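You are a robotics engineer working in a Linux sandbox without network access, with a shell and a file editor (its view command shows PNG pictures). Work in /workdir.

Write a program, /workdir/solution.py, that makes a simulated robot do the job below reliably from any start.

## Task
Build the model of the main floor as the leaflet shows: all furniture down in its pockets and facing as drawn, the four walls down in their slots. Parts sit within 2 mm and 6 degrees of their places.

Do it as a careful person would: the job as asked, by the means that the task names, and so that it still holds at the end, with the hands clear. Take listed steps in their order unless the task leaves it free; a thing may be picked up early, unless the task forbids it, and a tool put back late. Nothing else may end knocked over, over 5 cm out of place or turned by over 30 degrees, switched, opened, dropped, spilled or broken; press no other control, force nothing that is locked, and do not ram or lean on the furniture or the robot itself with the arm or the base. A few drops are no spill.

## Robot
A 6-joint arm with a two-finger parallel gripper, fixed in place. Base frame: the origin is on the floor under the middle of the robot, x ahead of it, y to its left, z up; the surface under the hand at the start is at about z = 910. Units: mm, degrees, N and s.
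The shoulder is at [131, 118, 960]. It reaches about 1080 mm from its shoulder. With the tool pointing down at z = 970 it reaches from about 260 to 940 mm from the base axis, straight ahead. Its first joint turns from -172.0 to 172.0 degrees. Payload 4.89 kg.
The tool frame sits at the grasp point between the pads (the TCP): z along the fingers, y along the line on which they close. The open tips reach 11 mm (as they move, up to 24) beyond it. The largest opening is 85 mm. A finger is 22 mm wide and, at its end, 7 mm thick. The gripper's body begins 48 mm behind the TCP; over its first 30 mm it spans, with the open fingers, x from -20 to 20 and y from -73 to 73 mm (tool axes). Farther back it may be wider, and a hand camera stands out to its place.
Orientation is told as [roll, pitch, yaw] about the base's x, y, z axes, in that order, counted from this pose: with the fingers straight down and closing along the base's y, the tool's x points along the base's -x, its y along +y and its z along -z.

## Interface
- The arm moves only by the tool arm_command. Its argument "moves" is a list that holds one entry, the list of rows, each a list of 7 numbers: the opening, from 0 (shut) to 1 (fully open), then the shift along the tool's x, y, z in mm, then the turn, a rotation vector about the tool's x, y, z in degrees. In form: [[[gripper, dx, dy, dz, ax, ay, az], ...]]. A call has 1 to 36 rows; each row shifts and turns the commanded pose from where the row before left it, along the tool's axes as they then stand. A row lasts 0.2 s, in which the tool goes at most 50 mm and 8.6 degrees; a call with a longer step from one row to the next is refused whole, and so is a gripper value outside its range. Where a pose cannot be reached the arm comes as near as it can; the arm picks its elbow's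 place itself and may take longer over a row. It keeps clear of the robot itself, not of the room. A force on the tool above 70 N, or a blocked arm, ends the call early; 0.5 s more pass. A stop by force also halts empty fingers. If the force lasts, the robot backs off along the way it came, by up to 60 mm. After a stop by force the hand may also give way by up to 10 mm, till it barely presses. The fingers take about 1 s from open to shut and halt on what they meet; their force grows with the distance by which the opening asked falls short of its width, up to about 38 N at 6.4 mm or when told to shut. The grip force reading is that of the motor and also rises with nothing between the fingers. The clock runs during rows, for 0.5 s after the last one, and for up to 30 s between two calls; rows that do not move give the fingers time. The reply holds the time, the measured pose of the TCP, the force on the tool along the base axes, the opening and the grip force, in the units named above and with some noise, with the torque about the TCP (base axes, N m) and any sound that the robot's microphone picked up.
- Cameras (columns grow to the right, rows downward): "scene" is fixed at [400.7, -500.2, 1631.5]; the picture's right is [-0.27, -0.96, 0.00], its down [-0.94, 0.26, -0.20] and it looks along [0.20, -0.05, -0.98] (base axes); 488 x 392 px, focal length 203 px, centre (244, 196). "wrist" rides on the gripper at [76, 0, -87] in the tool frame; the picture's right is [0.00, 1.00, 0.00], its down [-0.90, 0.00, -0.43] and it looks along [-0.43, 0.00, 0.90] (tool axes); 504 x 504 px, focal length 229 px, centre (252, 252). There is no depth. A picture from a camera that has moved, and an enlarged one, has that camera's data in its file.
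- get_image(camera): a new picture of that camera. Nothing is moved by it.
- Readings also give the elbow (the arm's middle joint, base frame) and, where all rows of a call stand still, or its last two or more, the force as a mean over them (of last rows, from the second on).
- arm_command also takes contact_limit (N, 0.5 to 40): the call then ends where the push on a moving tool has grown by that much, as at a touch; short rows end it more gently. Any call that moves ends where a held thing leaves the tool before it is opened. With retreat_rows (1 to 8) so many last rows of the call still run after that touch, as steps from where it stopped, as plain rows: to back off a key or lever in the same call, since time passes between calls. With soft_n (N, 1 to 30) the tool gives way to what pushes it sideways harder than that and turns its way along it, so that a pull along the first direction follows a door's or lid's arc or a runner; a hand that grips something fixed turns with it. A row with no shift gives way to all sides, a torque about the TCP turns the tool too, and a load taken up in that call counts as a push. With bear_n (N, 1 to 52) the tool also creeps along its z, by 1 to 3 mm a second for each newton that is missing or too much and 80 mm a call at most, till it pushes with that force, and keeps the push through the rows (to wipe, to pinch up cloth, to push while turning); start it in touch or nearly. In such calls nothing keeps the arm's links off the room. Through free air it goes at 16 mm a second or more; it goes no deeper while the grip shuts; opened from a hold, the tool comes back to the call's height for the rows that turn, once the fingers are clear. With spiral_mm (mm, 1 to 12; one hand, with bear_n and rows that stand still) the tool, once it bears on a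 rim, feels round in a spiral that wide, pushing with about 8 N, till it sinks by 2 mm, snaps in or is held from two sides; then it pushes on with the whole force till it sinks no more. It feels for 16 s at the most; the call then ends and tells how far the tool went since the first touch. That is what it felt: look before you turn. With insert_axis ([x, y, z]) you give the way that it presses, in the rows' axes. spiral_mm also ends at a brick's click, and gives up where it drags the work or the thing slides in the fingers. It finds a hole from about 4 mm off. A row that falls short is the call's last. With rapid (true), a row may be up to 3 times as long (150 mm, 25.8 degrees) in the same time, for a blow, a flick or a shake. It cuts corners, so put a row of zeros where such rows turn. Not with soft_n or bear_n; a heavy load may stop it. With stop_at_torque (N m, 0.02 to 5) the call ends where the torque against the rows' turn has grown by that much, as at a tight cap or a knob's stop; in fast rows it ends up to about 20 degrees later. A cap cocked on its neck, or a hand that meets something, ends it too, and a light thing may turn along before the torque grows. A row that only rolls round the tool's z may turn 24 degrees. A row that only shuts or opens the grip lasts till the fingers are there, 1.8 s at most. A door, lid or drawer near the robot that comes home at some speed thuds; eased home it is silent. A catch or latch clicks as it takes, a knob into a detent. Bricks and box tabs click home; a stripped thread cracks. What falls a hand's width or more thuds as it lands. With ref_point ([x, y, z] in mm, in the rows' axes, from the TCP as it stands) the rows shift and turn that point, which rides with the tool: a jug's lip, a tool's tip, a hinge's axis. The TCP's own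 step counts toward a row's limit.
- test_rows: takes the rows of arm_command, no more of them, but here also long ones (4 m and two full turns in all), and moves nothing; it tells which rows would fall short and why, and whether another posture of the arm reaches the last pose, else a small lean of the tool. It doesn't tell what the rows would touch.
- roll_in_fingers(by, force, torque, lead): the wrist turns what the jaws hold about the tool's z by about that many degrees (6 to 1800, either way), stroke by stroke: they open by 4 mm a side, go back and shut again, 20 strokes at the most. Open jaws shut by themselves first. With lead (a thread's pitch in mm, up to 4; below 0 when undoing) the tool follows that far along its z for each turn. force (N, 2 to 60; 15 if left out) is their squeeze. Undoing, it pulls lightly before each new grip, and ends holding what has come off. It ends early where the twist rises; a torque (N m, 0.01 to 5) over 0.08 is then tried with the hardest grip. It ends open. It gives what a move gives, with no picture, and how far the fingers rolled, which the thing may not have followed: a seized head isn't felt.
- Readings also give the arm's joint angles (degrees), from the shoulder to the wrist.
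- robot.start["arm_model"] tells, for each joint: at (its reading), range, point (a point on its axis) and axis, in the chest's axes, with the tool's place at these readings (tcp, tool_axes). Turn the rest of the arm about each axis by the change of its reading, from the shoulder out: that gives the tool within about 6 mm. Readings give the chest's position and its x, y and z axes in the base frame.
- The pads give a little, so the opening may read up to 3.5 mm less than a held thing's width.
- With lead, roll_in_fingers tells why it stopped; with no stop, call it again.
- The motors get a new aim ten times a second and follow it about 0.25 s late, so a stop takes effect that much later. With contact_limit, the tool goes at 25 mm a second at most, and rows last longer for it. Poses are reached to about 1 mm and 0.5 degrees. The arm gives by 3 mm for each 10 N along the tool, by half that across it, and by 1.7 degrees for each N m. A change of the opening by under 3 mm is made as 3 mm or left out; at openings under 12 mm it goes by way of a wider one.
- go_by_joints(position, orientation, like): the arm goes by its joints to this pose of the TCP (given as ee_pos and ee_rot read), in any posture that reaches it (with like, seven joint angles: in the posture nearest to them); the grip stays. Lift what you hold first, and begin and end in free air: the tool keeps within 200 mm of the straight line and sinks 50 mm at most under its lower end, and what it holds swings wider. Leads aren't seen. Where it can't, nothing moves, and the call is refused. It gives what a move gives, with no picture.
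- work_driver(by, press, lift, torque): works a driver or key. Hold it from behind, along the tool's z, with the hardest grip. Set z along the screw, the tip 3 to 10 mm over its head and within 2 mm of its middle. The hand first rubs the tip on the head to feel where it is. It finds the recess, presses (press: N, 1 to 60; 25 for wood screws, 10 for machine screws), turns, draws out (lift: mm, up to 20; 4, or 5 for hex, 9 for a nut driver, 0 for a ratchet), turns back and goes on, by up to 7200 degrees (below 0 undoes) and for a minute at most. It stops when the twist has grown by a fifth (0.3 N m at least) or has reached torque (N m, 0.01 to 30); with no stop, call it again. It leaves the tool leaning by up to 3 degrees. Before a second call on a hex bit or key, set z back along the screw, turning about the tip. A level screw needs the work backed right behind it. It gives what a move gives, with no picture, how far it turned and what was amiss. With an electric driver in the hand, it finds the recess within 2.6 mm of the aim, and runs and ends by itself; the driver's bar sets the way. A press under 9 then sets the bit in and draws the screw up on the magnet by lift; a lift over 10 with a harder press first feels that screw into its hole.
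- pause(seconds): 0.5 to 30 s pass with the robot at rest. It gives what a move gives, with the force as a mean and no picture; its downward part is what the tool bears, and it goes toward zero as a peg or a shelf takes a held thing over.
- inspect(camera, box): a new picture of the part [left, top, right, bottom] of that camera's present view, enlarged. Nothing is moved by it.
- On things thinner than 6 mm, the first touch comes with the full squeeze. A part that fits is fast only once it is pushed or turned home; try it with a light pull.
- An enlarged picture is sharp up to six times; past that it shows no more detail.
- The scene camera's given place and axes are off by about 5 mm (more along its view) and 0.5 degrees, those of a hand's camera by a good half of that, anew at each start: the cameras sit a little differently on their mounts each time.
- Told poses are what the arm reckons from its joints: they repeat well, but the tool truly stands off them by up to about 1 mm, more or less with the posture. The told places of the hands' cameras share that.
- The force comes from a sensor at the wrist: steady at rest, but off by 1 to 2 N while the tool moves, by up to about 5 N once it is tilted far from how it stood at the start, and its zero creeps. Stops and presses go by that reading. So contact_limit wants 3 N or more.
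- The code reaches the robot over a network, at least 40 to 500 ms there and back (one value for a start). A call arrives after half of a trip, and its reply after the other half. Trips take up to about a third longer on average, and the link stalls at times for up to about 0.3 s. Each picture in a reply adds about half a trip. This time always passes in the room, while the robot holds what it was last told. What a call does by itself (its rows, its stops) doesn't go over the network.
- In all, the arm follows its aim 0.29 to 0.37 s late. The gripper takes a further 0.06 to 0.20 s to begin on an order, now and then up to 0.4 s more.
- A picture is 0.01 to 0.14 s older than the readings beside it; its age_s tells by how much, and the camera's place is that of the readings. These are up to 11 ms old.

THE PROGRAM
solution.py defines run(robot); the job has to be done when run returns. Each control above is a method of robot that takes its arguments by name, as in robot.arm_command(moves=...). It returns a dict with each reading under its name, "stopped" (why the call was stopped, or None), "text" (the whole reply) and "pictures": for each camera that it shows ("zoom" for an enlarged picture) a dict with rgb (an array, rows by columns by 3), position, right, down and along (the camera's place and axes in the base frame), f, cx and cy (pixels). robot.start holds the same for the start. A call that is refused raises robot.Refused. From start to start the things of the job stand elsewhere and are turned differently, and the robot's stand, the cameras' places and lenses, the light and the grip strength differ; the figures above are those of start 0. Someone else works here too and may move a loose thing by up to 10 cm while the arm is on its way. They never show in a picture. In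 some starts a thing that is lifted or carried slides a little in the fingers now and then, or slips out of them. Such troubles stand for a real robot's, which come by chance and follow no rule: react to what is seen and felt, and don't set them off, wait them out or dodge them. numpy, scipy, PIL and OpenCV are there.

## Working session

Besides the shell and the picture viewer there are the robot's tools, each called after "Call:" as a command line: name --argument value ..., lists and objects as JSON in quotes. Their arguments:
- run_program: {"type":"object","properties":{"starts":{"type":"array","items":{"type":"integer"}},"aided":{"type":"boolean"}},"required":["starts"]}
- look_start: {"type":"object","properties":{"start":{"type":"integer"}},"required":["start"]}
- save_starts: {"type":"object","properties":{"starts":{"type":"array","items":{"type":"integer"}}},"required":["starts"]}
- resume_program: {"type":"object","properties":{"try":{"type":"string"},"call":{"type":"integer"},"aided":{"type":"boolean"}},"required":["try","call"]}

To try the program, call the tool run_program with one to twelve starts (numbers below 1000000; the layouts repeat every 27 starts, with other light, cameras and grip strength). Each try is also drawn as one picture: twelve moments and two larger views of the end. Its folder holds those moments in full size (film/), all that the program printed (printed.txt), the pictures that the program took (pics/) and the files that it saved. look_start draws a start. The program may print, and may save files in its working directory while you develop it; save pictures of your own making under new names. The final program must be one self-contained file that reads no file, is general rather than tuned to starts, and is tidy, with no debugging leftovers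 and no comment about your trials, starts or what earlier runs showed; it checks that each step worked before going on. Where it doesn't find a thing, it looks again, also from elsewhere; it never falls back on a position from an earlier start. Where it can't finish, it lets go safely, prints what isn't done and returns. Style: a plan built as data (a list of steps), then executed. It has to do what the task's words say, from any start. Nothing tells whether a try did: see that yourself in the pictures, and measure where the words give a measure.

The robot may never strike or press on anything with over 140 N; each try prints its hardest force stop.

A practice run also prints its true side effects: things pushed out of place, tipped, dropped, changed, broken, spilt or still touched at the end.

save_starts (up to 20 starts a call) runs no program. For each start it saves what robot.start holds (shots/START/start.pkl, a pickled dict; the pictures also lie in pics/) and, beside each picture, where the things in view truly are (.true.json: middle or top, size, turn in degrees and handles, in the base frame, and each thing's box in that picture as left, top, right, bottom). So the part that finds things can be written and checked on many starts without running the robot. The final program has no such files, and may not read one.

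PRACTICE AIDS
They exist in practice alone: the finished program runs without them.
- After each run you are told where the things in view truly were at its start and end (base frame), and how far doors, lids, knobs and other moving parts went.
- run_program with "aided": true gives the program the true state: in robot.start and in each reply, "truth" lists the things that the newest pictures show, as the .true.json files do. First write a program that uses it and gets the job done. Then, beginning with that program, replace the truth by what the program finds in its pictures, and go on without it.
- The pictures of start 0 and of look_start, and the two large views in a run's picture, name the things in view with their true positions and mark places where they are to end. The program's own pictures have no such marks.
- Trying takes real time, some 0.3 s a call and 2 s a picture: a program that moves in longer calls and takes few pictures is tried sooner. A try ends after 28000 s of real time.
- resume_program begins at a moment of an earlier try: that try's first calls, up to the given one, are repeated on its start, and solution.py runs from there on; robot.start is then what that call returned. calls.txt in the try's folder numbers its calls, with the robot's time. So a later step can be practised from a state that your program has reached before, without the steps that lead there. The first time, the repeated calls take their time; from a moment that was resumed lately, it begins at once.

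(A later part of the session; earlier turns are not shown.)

```bash
cd /workdir && cat src/81_survey.py src/82_transfer.py
```

```text
ALL_ROUND = tuple(range(0, 360, 30))
BASE_VIEWS = ((0, 8), (90, 8), (-90, 8), (160, 10), (20, 45), (-80, 45))    # azimuth and slant


class Surveyor(Workplace):
    """Finds the table, the base, the leaflet and the parts, and finds again what has moved."""

    def __init__(self, robot):
        super().__init__(robot)
        self.base = None
        self.mistaken = []      # sightings that a closer look did not bear out

    def survey(self):
        bearings = (-45, 0, 45)
        self.unseen = [slab(b, near, self.level + height) for b in bearings
                       for near, height in ((560, LEAFLET_HEIGHT), (330, WALL_HEIGHT))]
        scene = self.hand.robot.start["pictures"]["scene"]
        scene = View(scene, camera_of(scene))
        self.find_base(scene, self.looks((about_axis(b, 620, self.level), 2000, 540, 33, [b], 10) for b in bearings))
        self.find_edge()
        self.find_leaflet(scene)
        self.unseen = [slab(*self.edge, self.level + WALL_HEIGHT)]
        for attempt in range(3):
            self.sweep(attempt)
            if not self.missing():
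                break
        self.unseen = []

    @property
    def ahead(self):
        return bearing(self.base.centre - SHOULDER)

    def find_edge(self):
        self.edge = self.ahead, 200.0
        view = self.look(about_axis(self.ahead, 360, self.level), 2000, 400, 0, [self.ahead], 10)
        towards, distance, clear = spot_edge(view, self.ahead)
        if clear > 0.3:
            self.edge = towards, distance - 4

    def find_leaflet(self, scene):
        """Finds the leaflet, which stands taller than all else, and measures it with the hand's camera."""
        score, where = spot_leaflet(scene, self.ahead, self.level)
        guesses = [apply(where, LEAFLET.shape.centre)] if score > 0.6 else []
        guesses += [about_axis(self.ahead + aside, 1000, self.level + 130) for aside in (20, -20, 0, 40, -40)]
        for guess in guesses:
            for view in self.looks([(guess, 420, 560, 58, [bearing(guess - SHOULDER)], 10)]):
                score, where = spot_leaflet(view, self.ahead, self.level)
                if score > 0.6:
                    match = align([view], LEAFLET.shape, where, (4, 4, 1, 0, 0, 1), step=8, frame=shift(*where[:3, 3]))
                    self.things.append(Thing(LEAFLET, match.pose))
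                    return
        raise Trouble("the leaflet was not found")

    def find_base(self, scene, views):
        """Finds the base in wide views, then measures it and the camera's mount from close by."""
        proposals = Chart([scene, *views], flat_pose(400, 0, self.level, 0), (550, 900), 7).proposals(BASE)[:4]
        matches = [align(views, BASE.shape, where, (10, 10, 3, 0, 0, 3), step=5) for where in proposals]
        for match in sorted(matches, key=lambda match: -match.evidence()):
            middle = apply(match.pose, BASE_TOP * Z)
            ahead = bearing(middle - SHOULDER)
            close = self.looks((middle, 190, 370, slant, [ahead + azimuth], 10) for azimuth, slant in BASE_VIEWS)
            if len(close) >= 3:
                where = align(close, BASE.shape, match.pose, (5, 5, 2, 0, 0, 1.5), step=4).pose
                mount, where, support = calibrate(close, where)
                if support > 0.55:
                    self.hand.mount, self.level, self.base = self.hand.mount @ mount, where[2, 3], Thing(BASE, where)
                    self.things.append(self.base)
                    return
        raise Trouble("the base was not found")

    def track_base(self, views, at, *but):
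        """Corrects the base's pose, and that of what is built in, by views of a point of it."""
        others, frame = self.near(at, self.base, *but), pose(self.base.pose[:3, :3], at)
        first, *more = (align(views, BASE.shape, self.base.pose @ shift(x), (wide, wide, 1, 0, 0, wide / 4), others,
                              frame, step=2) for x, wide in ((0, 1.5), (0, 4), (-5, 3), (5, 3)))
        match = max([first, *(m for m in more if m.support > first.support + 0.015)], key=lambda m: m.support)
        if match.support > 0.45:
            self.move_base(match.pose)
        return match.support > 0.45 or match.count < 60

    def survey_base(self):
        """Views of the base with what is built in, by which it is found anew if it has moved."""
        before, centre = self.base.pose, self.base.centre
        views = self.looks((centre, 250, 400, 12, [self.ahead + azimuth]) for azimuth in (0, 120, 240))
        if self.track_base(views, centre):
            return views
        for where in Chart(views, shift(*before[:3, 3]), (150, 150), 4).proposals(BASE)[:4]:
            self.move_base(align(views, BASE.shape, where, (6, 6, 1, 0, 0, 2), step=4).pose)
            if self.track_base(views, self.base.centre):
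                return views
        self.move_base(before)
        raise Trouble("the base was not found again")

    def move_base(self, where):
        change = where @ inv(self.base.pose)
        for thing in self.things:
            if thing.step or thing is self.base:
                thing.pose = change @ thing.pose

    def over_base(self, point):
        return BASE.shape.distance(apply(inv(self.base.pose), [point]) * (1, 1, 0) + Z)[0] < 0

    def missing(self):
        """The kinds of the parts whose places are not known; a family goes by its first kind."""
        count = collections.Counter(family(step.kind)[0] for step in PLAN)
        return list((count - collections.Counter(family(thing.kind)[0] for thing in self.things)).elements())

    def sweep(self, attempt, fallen=False):
        """Looks over the whole table for the missing parts; each attempt looks from other places."""
        ahead, span, wishes = self.ahead, 55 + 7 * attempt, []
        for ring, out in enumerate(np.array([470, 700, 930]) + (0, 70, -50)[attempt % 3]):
            for aside in spaced(-span, span, np.degrees(310 / out))[::(-1) ** ring]:
                wishes.append((about_axis(ahead + aside, out, self.level), 230, 410, 12 * attempt, ALL_ROUND))
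        self.search(self.looks(wishes), shift(*about_axis(ahead, 650, 0)) @ turn(Z, ahead), (500, 950), fallen)

    def search_around(self, point, reach, fallen):
        """Looks for the missing parts within reach of a point."""
        spot, outward = np.r_[point[:2], self.level], bearing(point - SHOULDER)
        views = self.looks((spot, reach + 20, 230 + reach, 15, [outward + azimuth]) for azimuth in (0, 120, 240))
        self.search(views, shift(*point[:2]), (reach + 30, reach + 30), fallen)

    def search(self, views, frame, half, fallen):
        """Adds the missing parts that these views show: walls first, since they hide the rest."""
        charts = {floor: Chart(views, shift(z=self.level + floor) @ frame, half, 2.5)
                  for floor in ((0, BASE_TOP) if fallen else (0,))}

        @functools.cache
        def proposals(kind, way_up, floor):
            return (where for where in charts[floor].proposals(kind, way_up)
                    if self.over_base(where[:3, 3]) == bool(floor) and self.has_room(kind, where))

        furniture = list(dict.fromkeys(step.kind for step in PLAN if not step.kind.rest))
        lying = [(kind, way_up) for kind in furniture for way_up in range(len(stances(kind)) if fallen else 1)]
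        for group in ([(MIRROR_WALL, 0)], [(WIDE_WALL, 0)], lying):
            sightings = []
            for least in (0.55, 0.45, 0.4):
                for (kind, way_up), floor in itertools.product(group, charts):
                    count = self.missing().count(kind)
                    sightings += [self.sighting(views, kind, where, fallen)
                                  for where in itertools.islice(proposals(kind, way_up, floor), count and count + 1)]
                for score, thing in sorted(sightings, key=lambda sighting: -sighting[0]):
                    if score > least and family(thing.kind)[0] in self.missing() and self.has_room(thing.kind, thing.pose):
                        self.things += [thing, thing.rest] if thing.rest else [thing]

    def has_room(self, kind, where):
        centre = apply(where, kind.shape.centre)
        return not (clashes(kind.shape, where, self.near(centre)) or any(
            thing.kind in family(kind) and norm(thing.centre - centre) < 6 for thing in self.mistaken))

    def sighting(self, views, kind, where, fallen):
        """A proposal fitted to the views, and how well it agrees with them in edges and colours."""
        thing = Thing(kind, where)
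        others = self.near(thing.centre)
        own_rest = [(kind.rest.shape, where @ inv(kind.stance))] if kind.rest else []
        views = best_views(views, kind.shape, where, others, 3)
        spread = (2, 2, 2, 5, 5, 5) if fallen else (2, 2, 0.3, 0, 0, 100 / max(kind.shape.radius, 25))
        match = self.identify(views, thing, spread, others + own_rest, 15)
        if kind.rest:
            thing.rest = Thing(thing.kind.rest, thing.pose @ inv(kind.stance))
        return likelihood(views, thing.kind.shape, match, others + own_rest), thing

    def identify(self, views, thing, spread, others, fineness):
        """Fits a thing to the views, trying the kinds and facings that could be taken for it."""
        step = thing.kind.shape.radius / fineness
        known = [thing.kind, *(other.kind for other in self.things if other.step)]
        best = first = align(views, *thing.body, spread, others, thing.pose, step)
        thing.pose, bar = first.pose, first.evidence() + 0.04 * abs(first.evidence()) + 2
        if first.support < 0.22:
            return first
        kinds = [thing.kind, *(kind for kind in family(thing.kind) if not thing.known and kind not in known)]
        turns = [(kind, turn_about(hub * Y, Z, angle))
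                 for kind in kinds for angle in (0, *kind.alike) for hub in kind.hubs]
        for kind, turned in turns[len(thing.kind.hubs):]:
            match = align(views, kind.shape, first.pose @ turned, np.minimum(spread, 3), others, first.pose, step)
            if match.evidence() > bar:
                thing.kind, thing.pose, best, bar = kind, match.pose, match, match.evidence()
        return best

    def examine(self, thing):
        """Measures a part from close by. If it is not there, it is searched for nearby."""
        shape, centre = thing.kind.shape, thing.centre
        sight = dict(points=apply(thing.pose, shape.edges(shape.radius / 3)[0]), blockers=self.near(centre, thing))
        radius, distance = max(1.25 * shape.radius, 50), 190 + 0.7 * shape.radius
        faces = [bearing(thing.pose[:, 1]) + angle for angle in (-20, 20, 160, 200)]
        views = [self.look(centre, radius, distance, 42, faces, **sight),
                 thing.view or self.look(centre, radius, distance, 10, ALL_ROUND, **sight)]
        if self.over_base(centre):
            self.track_base(views, centre, thing)
        others, thing.view = self.near(centre, thing), None
        tries = []
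        for spread in ((2, 2, 2, 4, 1, 1.5) if thing.rest else (2, 2, 2, 1.5, 1.5, 3), (5, 5, 5, 6, 6, 8)):
            trial = replace(thing)
            tries.append((self.identify(views, trial, spread, others, 25).support, trial))
            if tries[-1][0] > 0.7:
                break
        support, best = max(tries, key=lambda entry: entry[0])
        if support > 0.5:
            thing.kind, thing.pose, thing.measured, thing.known = best.kind, best.pose, True, support > 0.7
            return
        self.mistaken.append(thing)
        self.lose(thing)

    def lose(self, thing, fallen=False):
        """Forgets a part's place and looks for it there, ever more widely."""
        self.things.remove(thing)
        if thing.rest and norm(thing.rest.centre - thing.centre) < 70 and not fallen:
            self.things.remove(thing.rest)
        for reach, lying in ((130, fallen), (250, True)):
            if family(thing.kind)[0] in self.missing():
                self.search_around(thing.centre, reach, lying)


# ------------------------------------------- how to take a part and set it down

@dataclass(eq=False)
class Grasp:
    tool: np.ndarray    # in the part's frame
    width: float
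    cost: float = 0.0

    @property
    def pinch(self):
        """The frame, in the tool's, about which a held part slides and swings."""
        return shift(z=tip_reach(self.width) - 10)


def near_end(shape, tool):
    """The lower and upper corner at the camera's end of a wall, for this pose of the tool in the wall's frame."""
    ends = (shape.corners * (1, 0, 1))[[0, 1, 4, 5]].reshape(2, 2, 3)
    return max(ends, key=lambda end: end[1] @ tool[:3, 0])


def blindness(shape, tool):
    """The cost of not seeing a held wall's end, which tells how it lies in the fingers."""
    x, _, z = apply(inv(tool @ LENS), near_end(shape, tool)).T
    lower, upper = np.degrees(np.arctan2(x, z))
    return 6 if not -35 < upper < 14 else 0 if upper + 1 < lower < 17 else 2.5


@functools.cache
def grasps_of(kind):
    """Each grip of a kind from either side, at any lean and more or less deep; the plainest first."""
    grasps = []
    for rank, (*point, axis, width) in enumerate(kind.grips):
        options = []
        for side, lean, short in itertools.product((-1, 1), range(-180, 180, 10), (0,) if kind.rest else (0, 5, 10)):
            along = apply(turn(axis, lean), -Z)
            tool = pose(np.c_[np.cross(side * axis, along), side * axis, along], point)
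            cost = (lean / 30) ** 2 + short / 2 + (0 if kind is DINING else 0.4 * rank)
            tool = tool @ shift(z=10 - short - tip_reach(width))
            options.append(Grasp(tool, width, cost + (blindness(kind.shape, tool) if kind.rest else 0)))
        hands = carried(np.array([option.tool for option in options]), balls_of(hand_shape(width + 6)))
        grasps += itertools.compress(options, room_for(hands, [(kind.shape, pose())], 3.0) > 1.5)
    return sorted(grasps, key=lambda grasp: grasp.cost)


@dataclass(eq=False)
class Site:
    """A pose of a part, the bodies that carry it there, how deep it stands in them, and the bodies around."""
    shape: Shape
    where: np.ndarray
    supports: list
    depth: float
    bodies: list
    twist: float = 0.0      # by which the closing fingers are to turn the part

    def berth(self, grasp):
        """The free ways to and from this site for a grasp; None if there are none."""
        turned = turn_about(apply(self.where @ grasp.tool, grasp.pinch[:3, 3]), Z, self.twist) @ self.where
        tool, around = turned @ grasp.tool, [*self.bodies, *self.supports]
        joints = joints_for(tool)
        if not within_range(joints) or tool[2, 2] > -0.3 or abs(tool[2, 1]) > 0.35:
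            return None
        closed = Space(around, grasp.width).room(joints)[0][0]
        if closed < 0.8:
            return None
        slack = np.tan(np.radians(abs(self.twist))) * (22 + grasp.width / 3)
        openings = np.minimum(grasp.width + slack + np.array([18, 12, 7]), WIDEST)
        empties = [Space([*around, (self.shape, self.where)], opening) for opening in openings]
        rooms = [empty.room(joints)[0][0] for empty in empties]
        best = np.argmax(np.minimum(rooms, 3.5))
        if rooms[best] < 0.8:
            return None
        least = min(closed - 0.3, rooms[best] - 0.3, 1.5)
        clear = self.way_in(tool, empties[best], least)
        lift = None if clear is None else self.way_out(tool, grasp, least)
        if lift is None:
            return None
        cost = 4 / (min(closed, rooms[best]) + 0.5) + max(30 - joints[2], 0) / 10 + abs(self.twist) / 6 + 0.5 * best
        covered = hidden(apply(self.where, self.shape.corners), (tool @ LENS)[:3, 3], self.bodies)
        return Berth(self, grasp, tool, openings[best], clear, lift, cost + 1.5 * covered + abs(joints[5]) / 400)

    def way_in(self, tool, empty, least):
        """A pose above the part from which the open hand can go straight to the grasp."""
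        inward = unit((SHOULDER - tool[:3, 3]) * (1, 1, 0))
        inward -= tool[:3, 1] * (tool[:3, 1] @ inward)
        top, along = apply(self.where, self.shape.corners)[:, 2].max(), tool[:3, 2]
        rise = max(top + 14 - apply(tool, tip_reach(empty.opening) * Z)[2], 25)
        backs = (shift(*(way * min(rise / way[2], 90))) @ tool
                 for way in (unit(Z - along), -along, Z, unit(Z + 2 * inward)))
        return next((back for back in backs if empty.room_along(back) > 4 and empty.room_along(tool, back) > least),
                    None)

    def way_out(self, tool, grasp, least):
        """Poses that lift the part out of its seat and well clear of all around."""
        load, out = (self.shape, inv(grasp.tool)), shift(z=self.depth + 4) @ tool
        loaded = Space(self.bodies, grasp.width, load)
        raised = Space([*self.bodies, *self.supports], grasp.width, load)
        asides = [0 * X, *(far * heading(angle) for far in (22, 45) for angle in range(0, 360, 45))]
        moves = np.array([aside + rise * Z for aside in asides for rise in (18, 40, 65, 100, 135)])
        ends = np.array([shift(*move) @ out for move in moves])
        rooms = raised.room(joints_for(ends))[0]
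        for i in np.argsort(moves[:, 2] + 0.3 * norm(moves, axis=1) - 8 * np.minimum(rooms, 16))[:8]:
            if rooms[i] > 4 and loaded.room_along(tool, out, ends[i]) > least:
                return [out, ends[i]]
        return None


@dataclass(eq=False)
class Berth:
    """How the hand serves a site: open, it comes and goes by clear, and loaded by lift."""
    site: Site
    grasp: Grasp
    tool: np.ndarray
    opening: float
    clear: np.ndarray
    lift: list
    cost: float


def cheapest(berths):
    return min(filter(None, berths), key=lambda berth: berth.cost, default=None)


def best_transfer(grasps, sources, targets, limit):
    """The cheapest berths at one of the sources and one of the targets that share a grasp, or None."""
    best = None
    for grasp in grasps:
        if grasp.cost + 1.0 > limit:
            break
        start = next(filter(None, (site.berth(grasp) for site in sources
                                   if grasp.cost + abs(site.twist) / 6 + 1.0 < limit)), None)
        end = start and cheapest(itertools.islice(filter(None, (site.berth(grasp) for site in targets)), 4))
        if end and grasp.cost + start.cost + end.cost < limit:
            best, limit = (start, end), grasp.cost + start.cost + end.cost
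    return best
```

```bash
cd /workdir && cat src/40_match.py src/45_calib.py src/50_search.py
```

```text
# ------------------------------------------------- matching models to pictures

TO_HUE = np.array([[1 / 3, 1, 0], [1 / 3, -1, 1], [1 / 3, 0, -1]], np.float32)
TABLE_SPREAD = np.array([0.25, 0.035, 0.035])
HALTON = (np.arange(1, 2001)[:, None] * np.sqrt([2, 3, 5, 7, 11, 13])) % 1 * 2 - 1


class View:
    """A picture, the pose of its camera, and the shapes of the hand that stand in it."""

    def __init__(self, picture, camera, hand=()):
        self.camera, self.hand = camera, list(hand)
        self.f, self.middle = picture["f"], np.array([picture["cx"], picture["cy"]])
        self.rgb = picture["rgb"]
        self.size = np.array(self.rgb.shape[1::-1])
        smooth = cv2.GaussianBlur(self.rgb.astype(np.float32), (0, 0), 0.7)
        self.tone = np.log(smooth + 12)
        self.slopes = [cv2.Sobel(smooth, -1, *d, scale=1 / 8) for d in ((1, 0), (0, 1))]
        relative = np.hypot(*self.slopes) / (smooth + 12)
        self.grain = max(2.5 * np.percentile(norm(relative, axis=2), 35), 0.012)

    @property
    def eye(self):
        return self.camera[:3, 3]

    def pixels(self):
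        return lattice(np.arange(self.size[1]), np.arange(self.size[0]))[:, ::-1] + 0.5

    def enlarge(self, image):
        return cv2.resize(image.astype(np.float32), tuple(self.size), interpolation=cv2.INTER_LINEAR)

    def coarse(self):
        """On a coarse grid: the tone, where the hand is not, and where the rays meet the table's level."""
        size = self.size // 8
        pixels = (lattice(np.arange(size[1]), np.arange(size[0]))[:, ::-1] + 0.5) * self.size / size
        rays = self.rays(pixels)
        spots = self.eye + rays * ((TABLE_HEIGHT - self.eye[2]) / np.minimum(rays[:, 2], -1e-3))[:, None]
        free = ndimage.minimum_filter((self.cast(self.hand, pixels)[1] < 0).reshape(size[::-1]), 3)
        return cv2.resize(self.tone, tuple(size), interpolation=cv2.INTER_AREA), free, spots.reshape(*size[::-1], 3)

    def hue(self):
        """Lightness, redness and yellowness of each pixel, against the bare table around it."""
        tone, free, spots = self.coarse
        tone = tone @ TO_HUE
        out = norm(spots[..., :2] - SHOULDER[:2], axis=2)
        plain = np.exp(-(np.hypot(*np.gradient(tone[..., 0])) / 0.04) ** 2)
        likely = (free * plain * np.where((out > 320) & (out < 1050), 1, 0.02) + 1e-6)[..., None]
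        some = tone.reshape(-1, 3)[::7]
        votes = np.exp(-(((some[:, None] - some) / TABLE_SPREAD) ** 2).sum(2)) @ likely.ravel()[::7]
        table = some[np.argmax(votes * np.exp(some[:, 0] - 4 * some[:, 2]))]
        for width in (14, 7):
            weight = likely * np.exp(-(((tone - table) / TABLE_SPREAD) ** 2).sum(2, keepdims=True))
            total, share = (ndimage.gaussian_filter(a, (width, width, 0)) for a in (weight * tone, weight))
            table = (total + 0.02 * table) / (share + 0.02)
        return self.tone @ TO_HUE - self.enlarge(table)

    def project(self, points):
        local = (points - self.eye) @ self.camera[:3, :3]
        depth = np.maximum(local[..., 2], 1.0)
        return self.middle + self.f * local[..., :2] / depth[..., None], depth

    def rays(self, pixels):
        return np.c_[(pixels - self.middle) / self.f, np.ones(len(pixels))] @ self.camera[:3, :3].T

    def holds(self, pixels, margin=2):
        return ((pixels > margin) & (pixels < self.size - margin)).all(-1)

    def read(self, image, pixels):
        """Values of an image at these places, which may lie between its pixels."""
        flat = (pixels - 0.5).astype(np.float32).reshape(-1, pixels.shape[-2], 2)
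        values = cv2.remap(image, flat, None, cv2.INTER_LINEAR, borderMode=cv2.BORDER_REPLICATE)
        return values.reshape(pixels.shape[:-1] + image.shape[2:])

    def cast(self, bodies, pixels):
        """For each pixel: depth, number of the body (-1: none), its face and its colour."""
        rays = self.rays(pixels)
        depth, body = np.full(len(rays), np.inf), np.full(len(rays), -1)
        face, colour = np.zeros(len(rays), int), np.ones((len(rays), 3))
        ways = unit(rays)
        for i, (shape, where) in enumerate(bodies):
            centre = apply(where, shape.centre) - self.eye
            near = np.flatnonzero(centre @ centre - (ways @ centre) ** 2 < shape.radius ** 2)
            if len(near):
                rotation = where[:3, :3]
                d, f = shape.cast((self.eye - where[:3, 3]) @ rotation, rays[near] @ rotation)
                first = d < depth[near]
                at = near[first]
                depth[at], body[at], face[at] = d[first], i, f[first]
                colour[at] = shape.colours[(abs(rotation[2, f[first] % 3]) > 0.7).astype(int), f[first] // 3]
        return depth, body, face, colour


class Outline:
    """The points at which a shape's edges should show in a view, and what the picture has there."""

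    def __init__(self, view, shape, where, others=(), step=1.5):
        self.view = view
        points, ways, pieces = shape.edges(step, apply(inv(where), view.eye))
        points, ways = apply(where, points), ways @ where[:3, :3].T
        pixels, depth = view.project(points)
        along = view.project(points + 0.1 * ways)[0] - pixels
        length = 10 * norm(along, axis=1) * depth / view.f      # falls to 0 for an edge seen end-on
        keep = view.holds(pixels, 3) & (length > 0.02)
        points, ways, pieces, pixels, depth, along, length = (
            a[keep] for a in (points, ways, pieces, pixels, depth, along, length))
        across = unit(along) @ [[0, 1], [-1, 0]]
        bodies = [(shape, where), *others, *view.hand]
        probes = pixels + np.array([-0.1, 0.1, -2.0, 2.0])[:, None, None] * across
        hit, body, face, colour = (a.reshape(4, len(points), *a.shape[1:])
                                   for a in view.cast(bodies, probes.reshape(-1, 2)))
        hit = np.minimum(hit, 1e4)
        label = body * 3 + face % 3 + 1000 * colour.sum(2)
        shows = (hit[:2].min(0) > depth - 0.5) & (abs(hit[:2] - depth).min(0) < 2.5)
        jump = abs(hit[0] - hit[1]) > 2.5
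        is_edge = jump | (label[0] != label[1])
        free = (body[:2] == 0).any(0) & (body < len(bodies) - len(view.hand)).all(0)
        keep = shows & is_edge & free
        outward = np.where(hit[0] < hit[1], 1.0, -1.0)
        plane = unit(np.cross(ways, points - view.eye))
        plane *= np.sign((plane @ view.camera[:3, :2] * across).sum(1))[:, None]
        rounding = shape.bevel[pieces] * (abs(plane @ where[:3, :3]).sum(1) - 1) * jump
        self.points = (points - plane * (outward * rounding)[:, None])[keep]
        self.pixels, self.depth = view.project(self.points)
        self.across, self.ways = across[keep], ways[keep]
        self.pieces = pieces[keep]
        step_in_tone = np.log(colour[1] / colour[0]).mean(1)[keep]
        self.sign = np.sign(step_in_tone) * (abs(step_in_tone) > 0.5)
        lone = (label[0] == label[2]) & (label[1] == label[3])
        sharp = jump | (shape.bevel[pieces] == 0)
        self.weight = (np.where(lone, 1.0, 0.15) * np.where(sharp, 1.0, 0.2) * np.minimum(length / 0.25, 1))[keep]

    def jacobian(self, frame):
        """Pixels by which each point moves across its edge for mm and degrees in a frame."""
        view = self.view
        slant = (self.across * (self.pixels - view.middle)).sum(1) / view.f
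        push = np.c_[self.across, -slant] @ view.camera[:3, :3].T @ frame[:3, :3]
        push *= (view.f / self.depth)[:, None]
        return np.c_[push, np.radians(np.cross(apply(inv(frame), self.points), push))]

    def profiles(self, offsets):
        """Slope of the picture across the edge at these offsets, and how clear it is (0 to 1)."""
        view, n = self.view, self.across[:, None]
        at = self.pixels[:, None] + offsets[:, None] * n
        gx, gy = (view.read(s, at) for s in view.slopes)
        normal, sideways = gx * n[..., :1] + gy * n[..., 1:], gy * n[..., :1] - gx * n[..., 1:]
        slope = np.sqrt(np.maximum((normal ** 2).sum(2) - 3 * (sideways ** 2).sum(2), 0))
        strongest = ndimage.maximum_filter1d(slope, 1 + 2 * int(2.6 / (offsets[1] - offsets[0])))
        slope *= (normal.sum(2) * self.sign[:, None] >= 0) & view.holds(at, 1)
        contrast = (slope / np.exp(view.read(view.tone, at).mean(2))) ** 2
        no_halo = np.clip(2.5 * slope / (strongest + 1e-6) - 0.4, 0, 1)
        return slope, no_halo * contrast / (contrast + view.grain ** 2)

    def peaks(self, reach):
        """Offset of the nearest clear edge in the picture, and how clear it is."""
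        offsets = np.arange(-reach - 2.5, reach + 2.6, 0.5)
        slope, clear, offsets = (a[..., 4:-4] for a in (*self.profiles(offsets), offsets))
        left, top, right = slope[:, :-2], slope[:, 1:-1], slope[:, 2:]
        worth = ((top >= left) & (top > right)) * clear[:, 1:-1]
        best = (worth * top ** 0.3 / (1 + (offsets[1:-1] / reach) ** 2)).argmax(1)
        left, top, right, worth = (a[np.arange(len(best)), best] for a in (left, top, right, worth))
        fine = 0.25 * (right - left) / np.maximum(2 * top - left - right, 1e-6)
        return offsets[best + 1] + np.clip(fine, -0.25, 0.25), worth


@dataclass
class Match:
    """A pose found in pictures: the share of its edges that show, and its information matrix."""
    pose: np.ndarray
    support: float = 0.0
    count: float = 0.0
    information: np.ndarray = field(default_factory=lambda: np.zeros((6, 6)))

    def evidence(self, chance=0.35):
        """Edges that show count for the pose, and edges that should show but do not count against it."""
        return self.count * (self.support - chance)


def align(views, shape, where, spread, others=(), frame=None, step=1.5, rounds=4, search=True):
    """Fits a pose to the views. It may stray by about spread (mm, degrees) along a frame's axes."""
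    frame = pose(position=apply(where, shape.centre)) if frame is None else frame
    spread = np.asarray(spread, float)
    change = np.zeros(6)

    def moved():
        return frame @ to_pose(change * spread) @ inv(frame) @ where

    def outlines():
        found = [Outline(v, shape, moved(), others, step) for v in views]
        found = [o for o in found if len(o.points)]
        return found, [o.jacobian(frame) * spread for o in found]

    for width in ((1.5, 0.4) if search else ()):
        found, jacobians = outlines()
        change += best_change(found, jacobians, width) if found else 0
    match = Match(where)
    for i in range(rounds):
        found, jacobians = outlines()
        if not found:
            return match
        offset, clear = np.hstack([o.peaks(3.0 if i < rounds / 2 else 2.0) for o in found])
        weight, jacobian = np.hstack([o.weight for o in found]), np.vstack(jacobians)
        more = np.zeros(6)
        for tolerance in (1.5, 1.0, 0.7, 0.6):
            misfit = offset - jacobian @ more
            trust = weight * clear / (1 + (misfit / tolerance) ** 2) ** 2
            information = jacobian.T @ (jacobian * trust[:, None])
            more = np.linalg.solve(information + np.eye(6), jacobian.T @ (trust * offset) - change)
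        change += more
        support = weight @ (clear * np.exp(-(misfit / 1.3) ** 2)) / weight.sum()
        scale = np.maximum(spread, 1e-9)
        match = Match(moved(), support, weight.sum(), information / np.outer(scale, scale))
        if i and abs(jacobian @ more).max() < 0.3:
            break
    return match


def best_change(outlines, jacobians, width):
    """Among changes of up to width spreads, the one that lays most edges on edges of the picture."""
    tables = []
    for outline, jacobian in zip(outlines, jacobians):
        reach = int(min(1.3 * width * norm(jacobian, axis=1).max(), 60)) + 3
        clear = outline.profiles(np.arange(-reach, reach + 1.0))[1]
        clear -= 0.6 * ndimage.uniform_filter1d(clear, 11, axis=1)
        tables.append((clear * outline.weight[:, None], reach, jacobian.astype(np.float32)))
    best = np.zeros(6)
    for zoom, count in ((1.0, 1200), (0.3, 300), (0.1, 200)):
        tries = np.vstack([best, best + zoom * width * HALTON[:count]]).astype(np.float32)
        total = 0
        for clear, reach, jacobian in tables:
            soft = ndimage.gaussian_filter1d(clear, max(0.7, 0.08 * zoom * reach), axis=1)
            at = np.clip(jacobian @ tries.T + (reach + 0.5), 0, 2 * reach).astype(int)
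            total = total + np.take_along_axis(soft, at, 1).sum(0)
        best = tries[np.argmax(total)].astype(float)
    return best



def calibrate(views, where):
    """From views of the base: the camera's true pose on the hand, the base's pose and how well it fits."""
    told, values = [view.camera for view in views], np.zeros(10)

    def base(x):
        return where @ flat_pose(*x[6:])

    def misfits(x):
        rows = [x[:3] / 3, x[3:6] / 0.3, x[8:9] / 3]
        for camera, seen, whiten in sightings:
            rows.append(whiten @ to_vector(inv(camera @ to_pose(x[:6]) @ seen) @ base(x) @ shift(z=BASE_TOP)))
        return np.hstack(rows)

    for spread in ((4, 4, 5, 0, 0, 0.7), (1, 1, 1, 0.1, 0.1, 0.2)):
        sightings, supports = [], []
        for view, camera in zip(views, told):
            view.camera = camera @ to_pose(values[:6])
            match = Match(base(values))
            for search, loose in ((True, spread), (False, (2, 2, 3, 0.5, 0.5, 0.3))):
                match = align([view], BASE.shape, match.pose, loose, frame=match.pose @ shift(z=BASE_TOP),
                              step=2.5, search=search)
            doubt = inv(match.information + 1e-3 * np.eye(6)) + np.diag([0.25] * 3 + [0.04] * 3) ** 2
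            seen = inv(view.camera) @ match.pose @ shift(z=BASE_TOP)
            sightings.append((camera, seen, inv(np.linalg.cholesky(doubt))))
            supports.append(match.support)
        values = least_squares(misfits, values, loss="cauchy", f_scale=2).x
    for view, camera in zip(views, told):
        view.camera = camera @ to_pose(values[:6])
    return to_pose(values[:6]), base(values), np.median(supports)


# ------------------------------------------------------ searching the table

def likeness(hue, colour, loose=1.0):
    """How well hues agree with a colour, from 0 to 1."""
    wanted = np.log(colour).astype(np.float32) @ TO_HUE
    spread = np.array([0.17 * loose, 0.03, 0.035], np.float32) + 0.17 * abs(wanted)
    return 1 / (1 + 0.5 * (((hue - wanted) / spread) ** 2).sum(-1)) ** 2


@functools.cache
def stances(kind):
    """The ways in which a kind can rest on a level top, upright first."""
    if kind.rest:
        return [kind.stance]
    hull, balls = ConvexHull(kind.shape.edges(2.0)[0]), balls_of(kind.shape)
    weight = np.average(balls[:, :3], axis=0, weights=balls[:, 3] ** 3)
    found = [kind.stance]
    for corners, (*normal, offset) in zip(hull.points[hull.simplices], hull.equations):
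        shares = np.linalg.lstsq(np.c_[(corners[1:] - corners[0]).T, normal], weight - corners[0], rcond=None)[0][:2]
        known = max((stance @ turn(Z, angle))[2, :3] @ np.negative(normal) for stance in found for angle in kind.same)
        if shares.min() >= 0 and shares.sum() <= 1 and known < 0.93:
            lying = pose(Rotation.align_vectors([-Z], [normal])[0].as_matrix())
            found.append(shift(*apply(lying, weight) * (-1, -1, 0) - offset * Z) @ lying)
    return found


@functools.cache
def pattern(kind, way_up):
    """What shows of a kind from above: (x, y, z, direction) on its flat edges, and (x, y, z, colour) on its tops."""
    stance = stances(kind)[way_up]
    bodies = [(kind.shape, stance)] + ([(kind.rest.shape, pose())] if kind.rest else [])
    middle, radius = apply(stance, kind.shape.centre), kind.shape.radius + 15
    blank = dict(rgb=np.zeros((120, 120, 3), np.uint8), f=60 * 2000 / radius, cx=60, cy=60)
    edges = []
    for azimuth in (45, 135, 225, 315, None):
        lean = pose() if azimuth is None else turn(heading(azimuth), 18)
        view = View(blank, shift(*middle) @ lean @ shift(z=2000) @ DOWN)
        for body in bodies:
            found = Outline(view, *body, [other for other in bodies if other is not body], radius / 25)
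            edges += [(*p, bearing(w)) for p, w in zip(found.points, found.ways) if abs(w[2]) < 0.6]
    depth, body, _, colour = view.cast(bodies, view.pixels)
    inner = ndimage.binary_erosion((body >= 0).reshape(120, 120), iterations=2).ravel()
    tops = np.c_[view.eye + view.rays(view.pixels[inner]) * depth[inner, None], colour[inner]]
    return [rows[(len(rows) * (HALTON[:count, 0] + 1) / 2).astype(int)]
            for rows, count in ((np.array(edges), 60), (tops, 30))]


class Chart:
    """Views laid onto level planes over a part of the table: what lies in a plane agrees between them."""

    def __init__(self, views, frame, half, cell):
        self.corner, self.cell = frame @ shift(-half[0], -half[1]), cell
        self.size = tuple(int(2 * h / cell) + 1 for h in half)
        self.sheets, self.layers = [(view, self.features(view)) for view in views], {}

    def features(self, view):
        """For each pixel, times its weight: hue, clearness of an edge by its doubled direction, and one."""
        gx, gy = (slope / np.exp(view.tone) for slope in view.slopes)
        gx, gy = (g - cv2.GaussianBlur(g, (0, 0), 4) for g in (gx, gy))
        xx, xy, yy = (gx * gx).sum(2), (gx * gy).sum(2), (gy * gy).sum(2)
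        strength, angle = xx + yy, np.arctan2(2 * xy, xx - yy).ravel() / 2
        strength *= np.clip(2 * strength / (ndimage.maximum_filter(strength, 5) + 1e-9), 0, 1) ** 2
        clear = cv2.dilate(strength / (strength + view.grain ** 2), np.ones((2, 2))).ravel()
        across = np.c_[np.cos(angle), np.sin(angle)]
        slant = (across * (view.pixels - view.middle)).sum(1) / view.f
        normal = np.c_[across, -slant] @ view.camera[:3, :3].T @ self.corner[:3, :2]
        doubled = 2 * np.arctan2(normal[:, 0], -normal[:, 1])
        steep = np.maximum(-unit(view.rays(view.pixels))[:, 2], 0)
        scale = (view.eye[2] - self.corner[2, 3]) / view.f
        weight = view.enlarge(view.coarse[1]).ravel() * steep ** 3 / max(scale / self.cell, 0.4)
        sheet = np.c_[view.hue.reshape(-1, 3), clear * np.cos(doubled), clear * np.sin(doubled), np.ones(len(clear))]
        sheet = (sheet * weight[:, None]).astype(np.float32).reshape(*view.rgb.shape[:2], 6)
        blur = 0.5 * self.cell / scale
        gain = np.array([1, 1, 1, max(blur, 1), max(blur, 1), 1], np.float32)
        return cv2.GaussianBlur(sheet, (0, 0), blur) * gain

    def layer(self, height):
        """The mean of the views' features in the plane so far above the table."""
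        height = 2 * self.cell * round(height / 2 / self.cell)
        if height not in self.layers:
            total = np.zeros((*self.size[::-1], 6), np.float32)
            for view, sheet in self.sheets:
                plane = (inv(view.camera) @ self.corner @ shift(z=height))[:3, [0, 1, 3]] * (self.cell, self.cell, 1)
                to_pixels = np.c_[np.eye(3)[:, :2] * view.f, np.r_[view.middle - 0.5, 1]] @ plane
                ahead = np.add.outer(np.arange(self.size[1]) * plane[2, 1], np.arange(self.size[0]) * plane[2, 0])
                flat = cv2.warpPerspective(sheet, to_pixels, self.size, flags=cv2.INTER_LINEAR | cv2.WARP_INVERSE_MAP)
                total += flat * (ahead + plane[2, 2] > 0)[..., None]
            self.layers[height] = np.ascontiguousarray((total / (total[..., 5:] + 0.05)).transpose(2, 0, 1))
        return self.layers[height]

    def spots(self):
        return apply(self.corner, lattice(*(np.arange(n) * self.cell for n in self.size[::-1]), [0])[:, [1, 0, 2]])

    def proposals(self, kind, way_up=0):
        """The poses at which a kind shows in one of its stances, the best first."""
        edges, tops = pattern(kind, way_up)
        radius = norm(edges[:, :2], axis=1).max()
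        pad = int(max(radius, norm(tops[:, :2], axis=1).max()) / self.cell) + 2
        padded = functools.cache(lambda height, channel: np.pad(self.layer(height)[channel], pad))
        agreeing = functools.cache(lambda height, *colour: np.pad(
            likeness(self.layer(height)[:3].transpose(1, 2, 0), colour) * self.layer(height)[5], pad))
        period = 360 if way_up else 360 / len(kind.same)
        best, best_yaw = np.zeros((2, *self.size[::-1]), np.float32)

        def add(total, image, factor, x, y):
            i, j = np.round(apply(turn(Z, yaw), (x, y, 0))[:2] / self.cell).astype(int) + pad
            cv2.scaleAdd(image[j:j + self.size[1], i:i + self.size[0]], factor, total, dst=total)

        for yaw in spaced(0, period, min(12, np.degrees(1.8 * self.cell / radius))):
            edge, colour = np.zeros((2, *best.shape), np.float32)
            for x, y, z, way in edges:
                for channel, factor in enumerate(heading(2 * (way + yaw))[:2], 3):
                    add(edge, padded(round(z), channel), factor / len(edges), x, y)
            for x, y, z, *tint in tops:
                add(colour, agreeing(round(z), *tint), 1 / len(tops), x, y)
            score = np.maximum(edge, 0) * (colour + 0.15)
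            best_yaw[score > best] = yaw
            best = np.maximum(best, score)
        peaks = np.flatnonzero((best == ndimage.maximum_filter(best, 7)) & (best > 0.01))
        peaks = peaks[np.argsort(-best.ravel()[peaks])][:300]
        return [shift(*self.spots[i]) @ turn(Z, bearing(self.corner[:, 0]) + best_yaw.ravel()[i])
                @ stances(kind)[way_up] for i in peaks]


def clashes(shape, where, bodies, depth=3.0):
    """Whether a shape would reach so deep into one of the bodies."""
    return room_for(carried(where[None], balls_of(shape)), bodies, 1.0)[0] < -depth


def best_views(views, shape, where, others, count):
    """The views that show most of a shape, and most finely."""
    points = apply(where, shape.edges(shape.radius / 3)[0])

    def worth(view):
        pixels, depth = view.project(points)
        shown = view.holds(pixels).mean()
        return shown and shown * (1 - hidden(points, view.eye, [*others, *view.hand])) * view.f / depth.mean()

    worths = np.array([worth(view) for view in views])
    return [views[i] for i in np.argsort(-worths)[:count] if worths[i] > 0.25 * worths.max()]


def hidden(points, eye, bodies):
    """The share of these points that the bodies hide from the eye."""
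    covered = np.zeros(len(points), bool)
    for shape, where in bodies:
        covered |= shape.cast(apply(inv(where), eye), (points - eye) @ where[:3, :3])[0] < 0.99
    return covered.mean()


def colour_fit(views, shape, where, others):
    """How well a shape's colours agree with the views, from 0 to 1; each colour counts by the root of its area."""
    agreements, tints = [np.zeros(0)], [np.zeros(0)]
    for view in views:
        corners = view.project(apply(where, shape.corners))[0]
        lo, hi = np.clip([corners.min(0), corners.max(0)], 1, view.size - 1)
        pixels = lo + (hi - lo) * (HALTON[:900, :2] + 1) / 2
        _, body, face, colour = view.cast([(shape, where), *others, *view.hand], pixels)
        own = body == 0
        if own.any():
            upward = abs(where[2, face[own] % 3]) > 0.7
            seen = view.read(view.hue, pixels[own])
            agreements.append(np.where(upward, likeness(seen, colour[own]), likeness(seen, colour[own], 1.7)))
            tints.append(colour[own].sum(1))
    _, group, sizes = np.unique(np.hstack(tints), return_inverse=True, return_counts=True)
    weight = 1 / np.sqrt(sizes[group] + 10)
    return weight @ np.hstack(agreements) / (weight.sum() + 1e-9)


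def likelihood(views, shape, match, others):
    """How well a match is borne out by edges and colours; true ones come to about 0.6."""
    return match.support * min(match.count / 70, 1) * (0.35 + colour_fit(views, shape, match.pose, others)) ** 0.5


def spot_leaflet(view, ahead, level):
    """How well, at best, the leaflet's drawings correlate with a view, and in which pose."""
    x, z = lattice(spaced(-210, 210, 5), spaced(0, 297, 5)).T
    dark = np.max([((x0 < x) & (x < x1) & (z0 < z) & (z < z1)) * d for x0, x1, z0, z1, d in LEAFLET_DRAWINGS], axis=0)
    x, z, dark = (a.reshape(21, 4, 15, 4).mean((1, 3)).ravel() for a in (x, z, dark))
    points = apply(LEAFLET.stance, np.c_[x, 0 * x, z])
    image, free = cv2.GaussianBlur(-view.tone.mean(2), (0, 0), view.f / 130), view.enlarge(view.coarse[1])

    def agreement(around, out, facing):
        feet = np.array([about_axis(angle, out, level) for angle in around])
        pixels = view.project(apply(turn(Z, facing - 90), points) + feet[:, None])[0]
        shown = view.holds(pixels) * view.read(free, pixels) + 1e-6
        a, b = (v - np.average(v, 1, shown)[:, None] for v in (view.read(image, pixels), dark + 0 * shown))
        scores = (shown * a * b).sum(1) / np.sqrt((shown * (a * a + 0.01)).sum(1) * (shown * b * b).sum(1) + 1)
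        return max(zip(scores * np.sqrt(shown.mean(1)), around, itertools.repeat(out), itertools.repeat(facing)))

    best = max(agreement(ahead + np.arange(-60, 60, 1.2), out, ahead + facing)
               for out in range(550, 1300, 22) for facing in range(-45, 46, 15))
    for zoom in (1, 0.4):
        _, around, out, facing = best
        best = max(agreement(around + zoom * np.linspace(-2, 2, 9), out + zoom * more, facing + zoom * turned)
                   for more in range(-24, 25, 8) for turned in range(-12, 13, 3))
    score, around, out, facing = best
    return score, flat_pose(*about_axis(around, out, level), facing - 90) @ LEAFLET.stance


def spot_edge(view, ahead):
    """Direction and distance of the table's near edge, seen from the arm's first axis, and how clear it is."""
    _, free, spots = view.coarse
    table = cv2.resize(likeness(view.hue, (1, 1, 1)), free.shape[::-1], interpolation=cv2.INTER_AREA)
    near = free & (norm(spots[..., :2] - view.eye[:2], axis=2) < 450)
    table, spots, best = table[near], spots[near] - SHOULDER, []
    distances = np.arange(150, 420, 3)
    for towards in ahead + np.arange(-35, 36):
        beyond = spots @ heading(towards) - distances[:, None]
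        inside, outside = (((side * beyond > 0) & (side * beyond < 40)) for side in (1, -1))
        step = inside @ table / (inside.sum(1) + 10) - (outside @ table + 10) / (outside.sum(1) + 10)
        best.append((step.max(), towards, distances[step.argmax()]))
    clear, towards, distance = max(best)
    return towards, distance, clear
```

```bash
cd /workdir && cat dev/mk.sh dev/ed.py dev/main.py dev/spy.py dev/post.py dev/show.py dev/lib.py dev/layouts.py dev/t9.py dev/p_drop.py; ls runs | tail -12
```

```text
cd /workdir; cat src/*.py dev/spy.py dev/main.py > solution.py; python3 -m pyflakes solution.py 2>/dev/null | head; python3 -c "import ast;ast.parse(open('solution.py').read())"
def sub(f,a,b,n=1):
    p='/workdir/src/'+f if '/' not in f else f
    import glob
    p=glob.glob(p+'*')[0];s=open(p).read()
    assert s.count(a)==n,(f,a[:60],s.count(a))
    open(p,'w').write(s.replace(a,b))
def between(f,a,z,b):
    import glob
    p=glob.glob('/workdir/src/'+f+'*')[0];s=open(p).read()
    assert s.count(a)==1,(f,a,s.count(a));i=s.index(a);j=s.index(z,i) if z else len(s)
    open(p,'w').write(s[:i]+b+s[j:])
import time,traceback
_run=run
def run(robot):
    robot=Spy(robot);t0=time.time()
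    import builtins,re
    full=open('full.txt','w')
    def pr(*a,**k):
        line=' '.join(map(str,a));full.write(line+'\n');full.flush()
        if not re.search(r'examine 1|plan lean(?!.*STAGE)|search missing \[\]|in hand|taps ok',line): builtins.print(line[:170])
    globals()['print']=pr
    def tap(cls,name,fmt):
        f=getattr(cls,name)
        def g(self,*a,**k):
            n,p=robot.n,len(robot.log)
            r=f(self,*a,**k);s=fmt(self,r,*a,**k)
            if s: print(f'[{n} p{p} {time.time()-t0:.0f}s] {name}',s,flush=True)
            return r
        setattr(cls,name,g)
    def V(m): return ' '.join('%.1f'%x for x in to_vector(m))
    def P(t): return '%s %s yaw %.0f up %.2f'%(t.kind.name,t.centre.round(),bearing(t.pose[:,0]),t.pose[2,2])
    st={}
    def idf(s,r,views,thing,spread,others,fine):
        if fine==25: st['id']='%.2f/%d'%(r.support,r.count)
    tap(Surveyor,'identify',idf)
    tap(Surveyor,'survey',lambda s,r:f'edge {np.array(s.edge)} level {s.level:.1f} n={len(s.things)} missing {[k.name for k in s.missing()]}')
    tap(Surveyor,'search',lambda s,r,*a:f'missing {[k.name for k in s.missing()]}')
    def ex(s,r,t):
        o=[V(inv(p)@t.pose) for x in PLAN if x.kind is t.kind for p in s.places(x) if gap(p,t.pose)[0]<15 and gap(p,t.pose)[1]<44]
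        return f"{t.measured*1} {st['id']} "+(t.kind.name+' off '+o[0] if o else P(t))
    tap(Surveyor,'examine',ex)
    tap(Builder,'plan',lambda s,r,t,x:'lean %.0f w%d tw%d cost %.1f+%.1f+%.1f %s'%(np.degrees(np.arccos(-r[0].tool[2,2])),r[0].grasp.width,r[0].site.twist,r[0].grasp.cost,r[0].cost,r[1].cost,'' if s.over_base(r[1].site.where[:3,3]) else 'STAGE'))
    f0=Builder.look_at_load
    def lal(s):
        g=s.grasp;f0(s);d=inv(g.pinch)@inv(s.grasp.tool)@g.tool@g.pinch
        if max(gap(d,np.eye(4)))>2: print(f'   [{robot.n} p{len(robot.log)-1}] in hand',V(d))
    Builder.look_at_load=lal
    tap(Hand,'feel_in',lambda s,r:(s.reply['stopped'] or 'timeout')[:40])
    f3=Builder.tap_in
    def ti(s,place,depth):
        n=robot.n;r=f3(s,place,depth);z=(place@s.grasp.tool)[2,3]
        hs=[round(c[2]['ee_pos'][2]-z,1) for c in robot.calls[n:]]
        print(f'   [{n}] taps'+(' ok' if len(hs)<3 else ''),hs,r);return r
    Builder.tap_in=ti
    f1=Hand.follow
    def fol(s,tools,**k):
        r=f1(s,tools,**k)
        if r and 'as much as was asked' not in r: print(f'   [{robot.n}] STOP',r[:150],np.array(s.reply['contact_force']))
        return r
    Hand.follow=fol
    B=[];i0=Builder.__init__
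    def init(s,r): i0(s,r);B.append(s)
    Builder.__init__=init
    tap(Builder,'review',lambda s,r:' '.join(t.kind.name for t in s.things if not t.step and t.known and s.over_base(t.centre)))
    f2=Builder.plan
    def pl(s,t,x):
        try: return f2(s,t,x)
        except Blocked: print('   BLOCKED',x.kind.name,P(t));raise
    Builder.plan=pl
    try: _run(robot)
    except Exception: builtins.print(traceback.format_exc()[-900:])
    b=B[0]
    for p in robot.log: p['rgb']=cv2.imencode('.jpg',p['rgb'],[1,97])[1]
    pickle.dump((robot.log,list(robot.truth.values()),robot.start['pictures'],b.hand.mount,[(t.kind.name,t.pose) for t in b.things],robot.calls),open('log.pkl','wb'))
import pickle
class Spy:
    def __init__(s,r): s.r=r;s.start=r.start;s.Refused=r.Refused;s.log=[];s.last=r.start;s.truth={};s.n=0;s.calls=[];s.note(r.start)
    def note(s,rep):
        s.last_truth=rep.get('truth') or []
        for t in rep.get('truth') or []: s.truth[(t['name'],tuple(t['centre']))]={k:v for k,v in t.items() if k!='box'}
    def __getattr__(s,n):
        def call(**kw):
            rep=getattr(s.r,n)(**kw);s.note(rep);s.n+=1
            if 'ee_pos' in rep: s.last=rep
            s.calls.append((n,kw,{k:v for k,v in rep.items() if k not in('pictures','truth')}))
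            for p in rep.get('pictures',{}).values():
                s.log.append(dict(p,ee_pos=s.last['ee_pos'],ee_rot=s.last['ee_rot'],opening=s.last['opening'],call=s.n))
            return rep
        return call
np.set_printoptions(suppress=True,linewidth=170,precision=2)
KINDS={s.kind.name:s.kind for s in PLAN}
def truth_things(truth,lv=910):
    T=[]
    for t in truth:
        if 'yaw' not in t: continue
        k=KINDS.get(t['name'][6:]);W=flat_pose(*t['centre'][:2],lv,t['yaw'])
        if t['name']=='model base': T.insert(0,Thing(BASE,W))
        if k:
            if k.rest: T+=[Thing(k.rest,W),Thing(k,W@k.stance)]
            else: T.append(Thing(k,W))
        if 'leaf' in t['name']: T.append(Thing(LEAFLET,W@shift(y=-97)@LEAFLET.stance))
    return T
# post-mortem helpers: load(run dir) -> log, Builder with the final things
exec(open('/workdir/dev/lib.py').read())
KINDS={s.kind.name:s.kind for s in PLAN}|{'base':BASE,'leaflet':LEAFLET}
def tool_of(p): return pose(Rotation.from_euler('xyz',p['ee_rot'],degrees=True).as_matrix(),p['ee_pos'])@DOWN
def mkview(p,mount=np.eye(4)): return View(p,told(p)@mount,[(Shape(*hand_shape(round(min(p['opening'],85))).grown(1.2)[:14]),tool_of(p))])
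def mortem(d):
    log,truth,start,mount,things=pickle.load(open(glob.glob(f'/workdir/runs/{d}*/log.pkl')[0],'rb'))[:5]
    for p in log: p['rgb']=cv2.imdecode(p['rgb'],1)
    T=[]
    for n,w in things:
        if n=='wall rest': T.append(Thing(last.kind.rest or MIRROR_WALL.rest,w));last.rest=T[-1] if last.kind.rest else None;last=T[-1]
        else: T.append(Thing(KINDS[n],w));last=T[-1]
    return log,start,mount,T

class Fake:
    def __init__(s,start): s.start=dict(pictures=start,ee_pos=[500,0,1200],ee_rot=[0,0,0],opening=85)
def builder(start,T):
    b=Builder(Fake(start));b.things=T;b.base=T[0];b.level=T[0].pose[2,3];return b
def calls_of(d): return pickle.load(open(glob.glob(f'/workdir/runs/{d}*/log.pkl')[0],'rb'))[5]
exec(open('/workdir/dev/post.py').read())
log,start,mount,T=mortem(sys.argv[1]);n=int(sys.argv[2]);size=int(sys.argv[3]);ims=[]
for i in map(int,sys.argv[4:]):
    im=cv2.resize(log[i]['rgb'],(size,size),interpolation=cv2.INTER_AREA);cv2.putText(im,f"p{i} c{log[i]['call']}",(4,14),0,.5,(255,255,0),1);ims.append(im)
save(ims,n)
import glob,pickle,sys,time,json
from PIL import Image
sys.path.insert(0,'/workdir/dev')
from mont import mont
import numpy as np
np.set_printoptions(suppress=True,linewidth=170,precision=2)
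_src=''.join(open(f).read() for f in sorted(glob.glob('/workdir/src/*.py')))
open('/tmp/_sol.py','w').write(_src)
exec(compile(_src,'/tmp/_sol.py','exec'))
def told(p):
    R=np.c_[p['right'],p['down'],p['along']];u,_,vt=np.linalg.svd(R);return pose(u@vt,p['position'])
def save(ims,n=4,name='m'): Image.fromarray(mont(ims,n)).save(f'/workdir/view/{name}.png')
def overlay(view,shape,where,others=(),k=1,step=1.,im=None,gain=1.):
    if im is None: im=cv2.resize((view.rgb*gain).clip(0,255).astype(np.uint8),None,fx=k,fy=k,interpolation=cv2.INTER_CUBIC)
    o=Outline(view,shape,where,others,step)
    if not len(o.points): return im
    off,cl=o.peaks(2.)
    for p,d,c in zip(o.pixels,off,cl):
        cv2.circle(im,tuple(((p*k-.5)*16).astype(int)),12,(0,255,0) if c>.4 and abs(d)<1 else (255,0,0),-1,cv2.LINE_AA,4)
    return im
exec(open('/workdir/dev/lib.py').read())
KINDS={s.kind.name:s.kind for s in PLAN}|{'base':BASE,'leaflet':LEAFLET}
def truth_things(truth,lv=910):
    T=[];seen=set()
    for t in truth:
        key=(t['name'],tuple(t['centre']))
        if key in seen: continue
        seen.add(key)
        if 'yaw' not in t: continue
        k=None if t['name']=='model base' else KINDS.get(t['name'][6:]);W=flat_pose(*t['centre'][:2],lv,t['yaw'])
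        if t['name']=='model base': T.insert(0,Thing(BASE,W))
        if k:
            if k.rest: T+=[Thing(k.rest,W),Thing(k,W@k.stance)]
            else: T.append(Thing(k,W))
        if 'leaf' in t['name']: T.append(Thing(LEAFLET,W@shift(y=-97)@LEAFLET.stance))
    return T
def layout(s):
    tr=[]
    for c in ('scene','wrist'): tr+=json.load(open(f'/workdir/shots/{s}/pics/000_{c}.true.json'))['things']
    return truth_things(tr)
exec(open('/workdir/dev/post.py').read());exec(open('/workdir/dev/layouts.py').read().split('\n',1)[1])
start=mortem('020_start0')[1]
for s in map(int,sys.argv[1:]):
    T=layout(s);b=builder(start,T);b.edge=(round(b.ahead/45)*45,200.);out=[]
    b.scene_camera=(b.scene_camera[0],shift(z=5000))
    for t in T:
        if t.kind.rest: t.rest=T[T.index(t)-1]
    for step in PLAN:
        c=[t for t in T if t.kind is step.kind and not t.step]
        if not c: out.append(step.kind.name[:5]+'?');continue
        t=min(c,key=lambda t:norm(t.centre-b.places(step)[0][:3,3]))
        for k in range(3):
            try: a,z=b.plan(t,step)
            except Blocked: out.append(step.kind.name[:5]+' BLOCKED');break
            sp=Space([b.table,*b.bodies(t)],a.grasp.width,(t.kind.shape,inv(a.grasp.tool)))
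            t0=time.time();j=sp.low_route(joints_for(a.lift[-1]),joints_for(z.lift[-1]));dt=time.time()-t0
            if j is None: r='NONE'
            else:
                rm,lo=sp.room(j);p=arm_at(j)[0][:,:3,3];r='h%d/%d r%d L%d'%(np.mean(lo)-910,lo.max()-910,rm.min(),norm(np.diff(p,axis=0),axis=1).sum())
            stage=not b.over_base(z.site.where[:3,3])
            out.append('%s%s %s %.1fs'%(step.kind.name[:5],' ST(w%d l%.0f tw%d c%.0f)'%(a.grasp.width,np.degrees(np.arccos(-a.tool[2,2])),a.site.twist,a.cost+a.grasp.cost) if stage else '',r,dt))
            t.pose=z.site.where
            if not stage: t.step=step;break
    print(s,'; '.join(out),flush=True)
def run(robot):
    robot=Spy(robot);b=Builder(robot);h=b.hand
    b.things=truth_things(robot.start['truth']);b.base=b.things[0];b.edge=(b.ahead,200.)
    def where(name,near):
        robot.get_image(camera='scene')
        c=[t for t in robot.last_truth if t['name']=='model '+name]
        return c
    k=0
    for t in [t for t in b.things if t.kind in (CHAIR,LAMP,COFFEE,DINING)]:
        try:
            s=b.site(t,t.pose);be=next(filter(None,(s.berth(g) for g in grasps_of(t.kind)[:6])),None)
            if not be: continue
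            H=(150,150,60,150,40,150,60)[k%7];k+=1
            before=[tuple(x['centre']) for x in where(t.kind.name,0)]
            h.asked=be.opening;b.go(be.clear);h.line(be.tool,step=5,contact_limit=6);h.grip(0)
            r=h.line(shift(z=H)@be.tool,step=12);op=h.opening
            h.grip(be.opening);robot.pause(seconds=1.5)
            aft=[x for x in where(t.kind.name,0) if tuple(x['centre']) not in before]
            print(t.kind.name,H,'op %.0f'%op,(r or '')[:45],[(np.array(x['centre'])-t.centre).round() for x in aft])
            for x in aft: t.pose=shift(*(np.array(x['centre'])-t.centre)*(1,1,0))@t.pose
        except Trouble as e: print(e)
    print(robot.last_truth[1])
020_start11
020_start15
020_start4
021_start0
021_start11
021_start4
022_start0
022_start11
022_start15
022_start29
022_start35
022_start4
```

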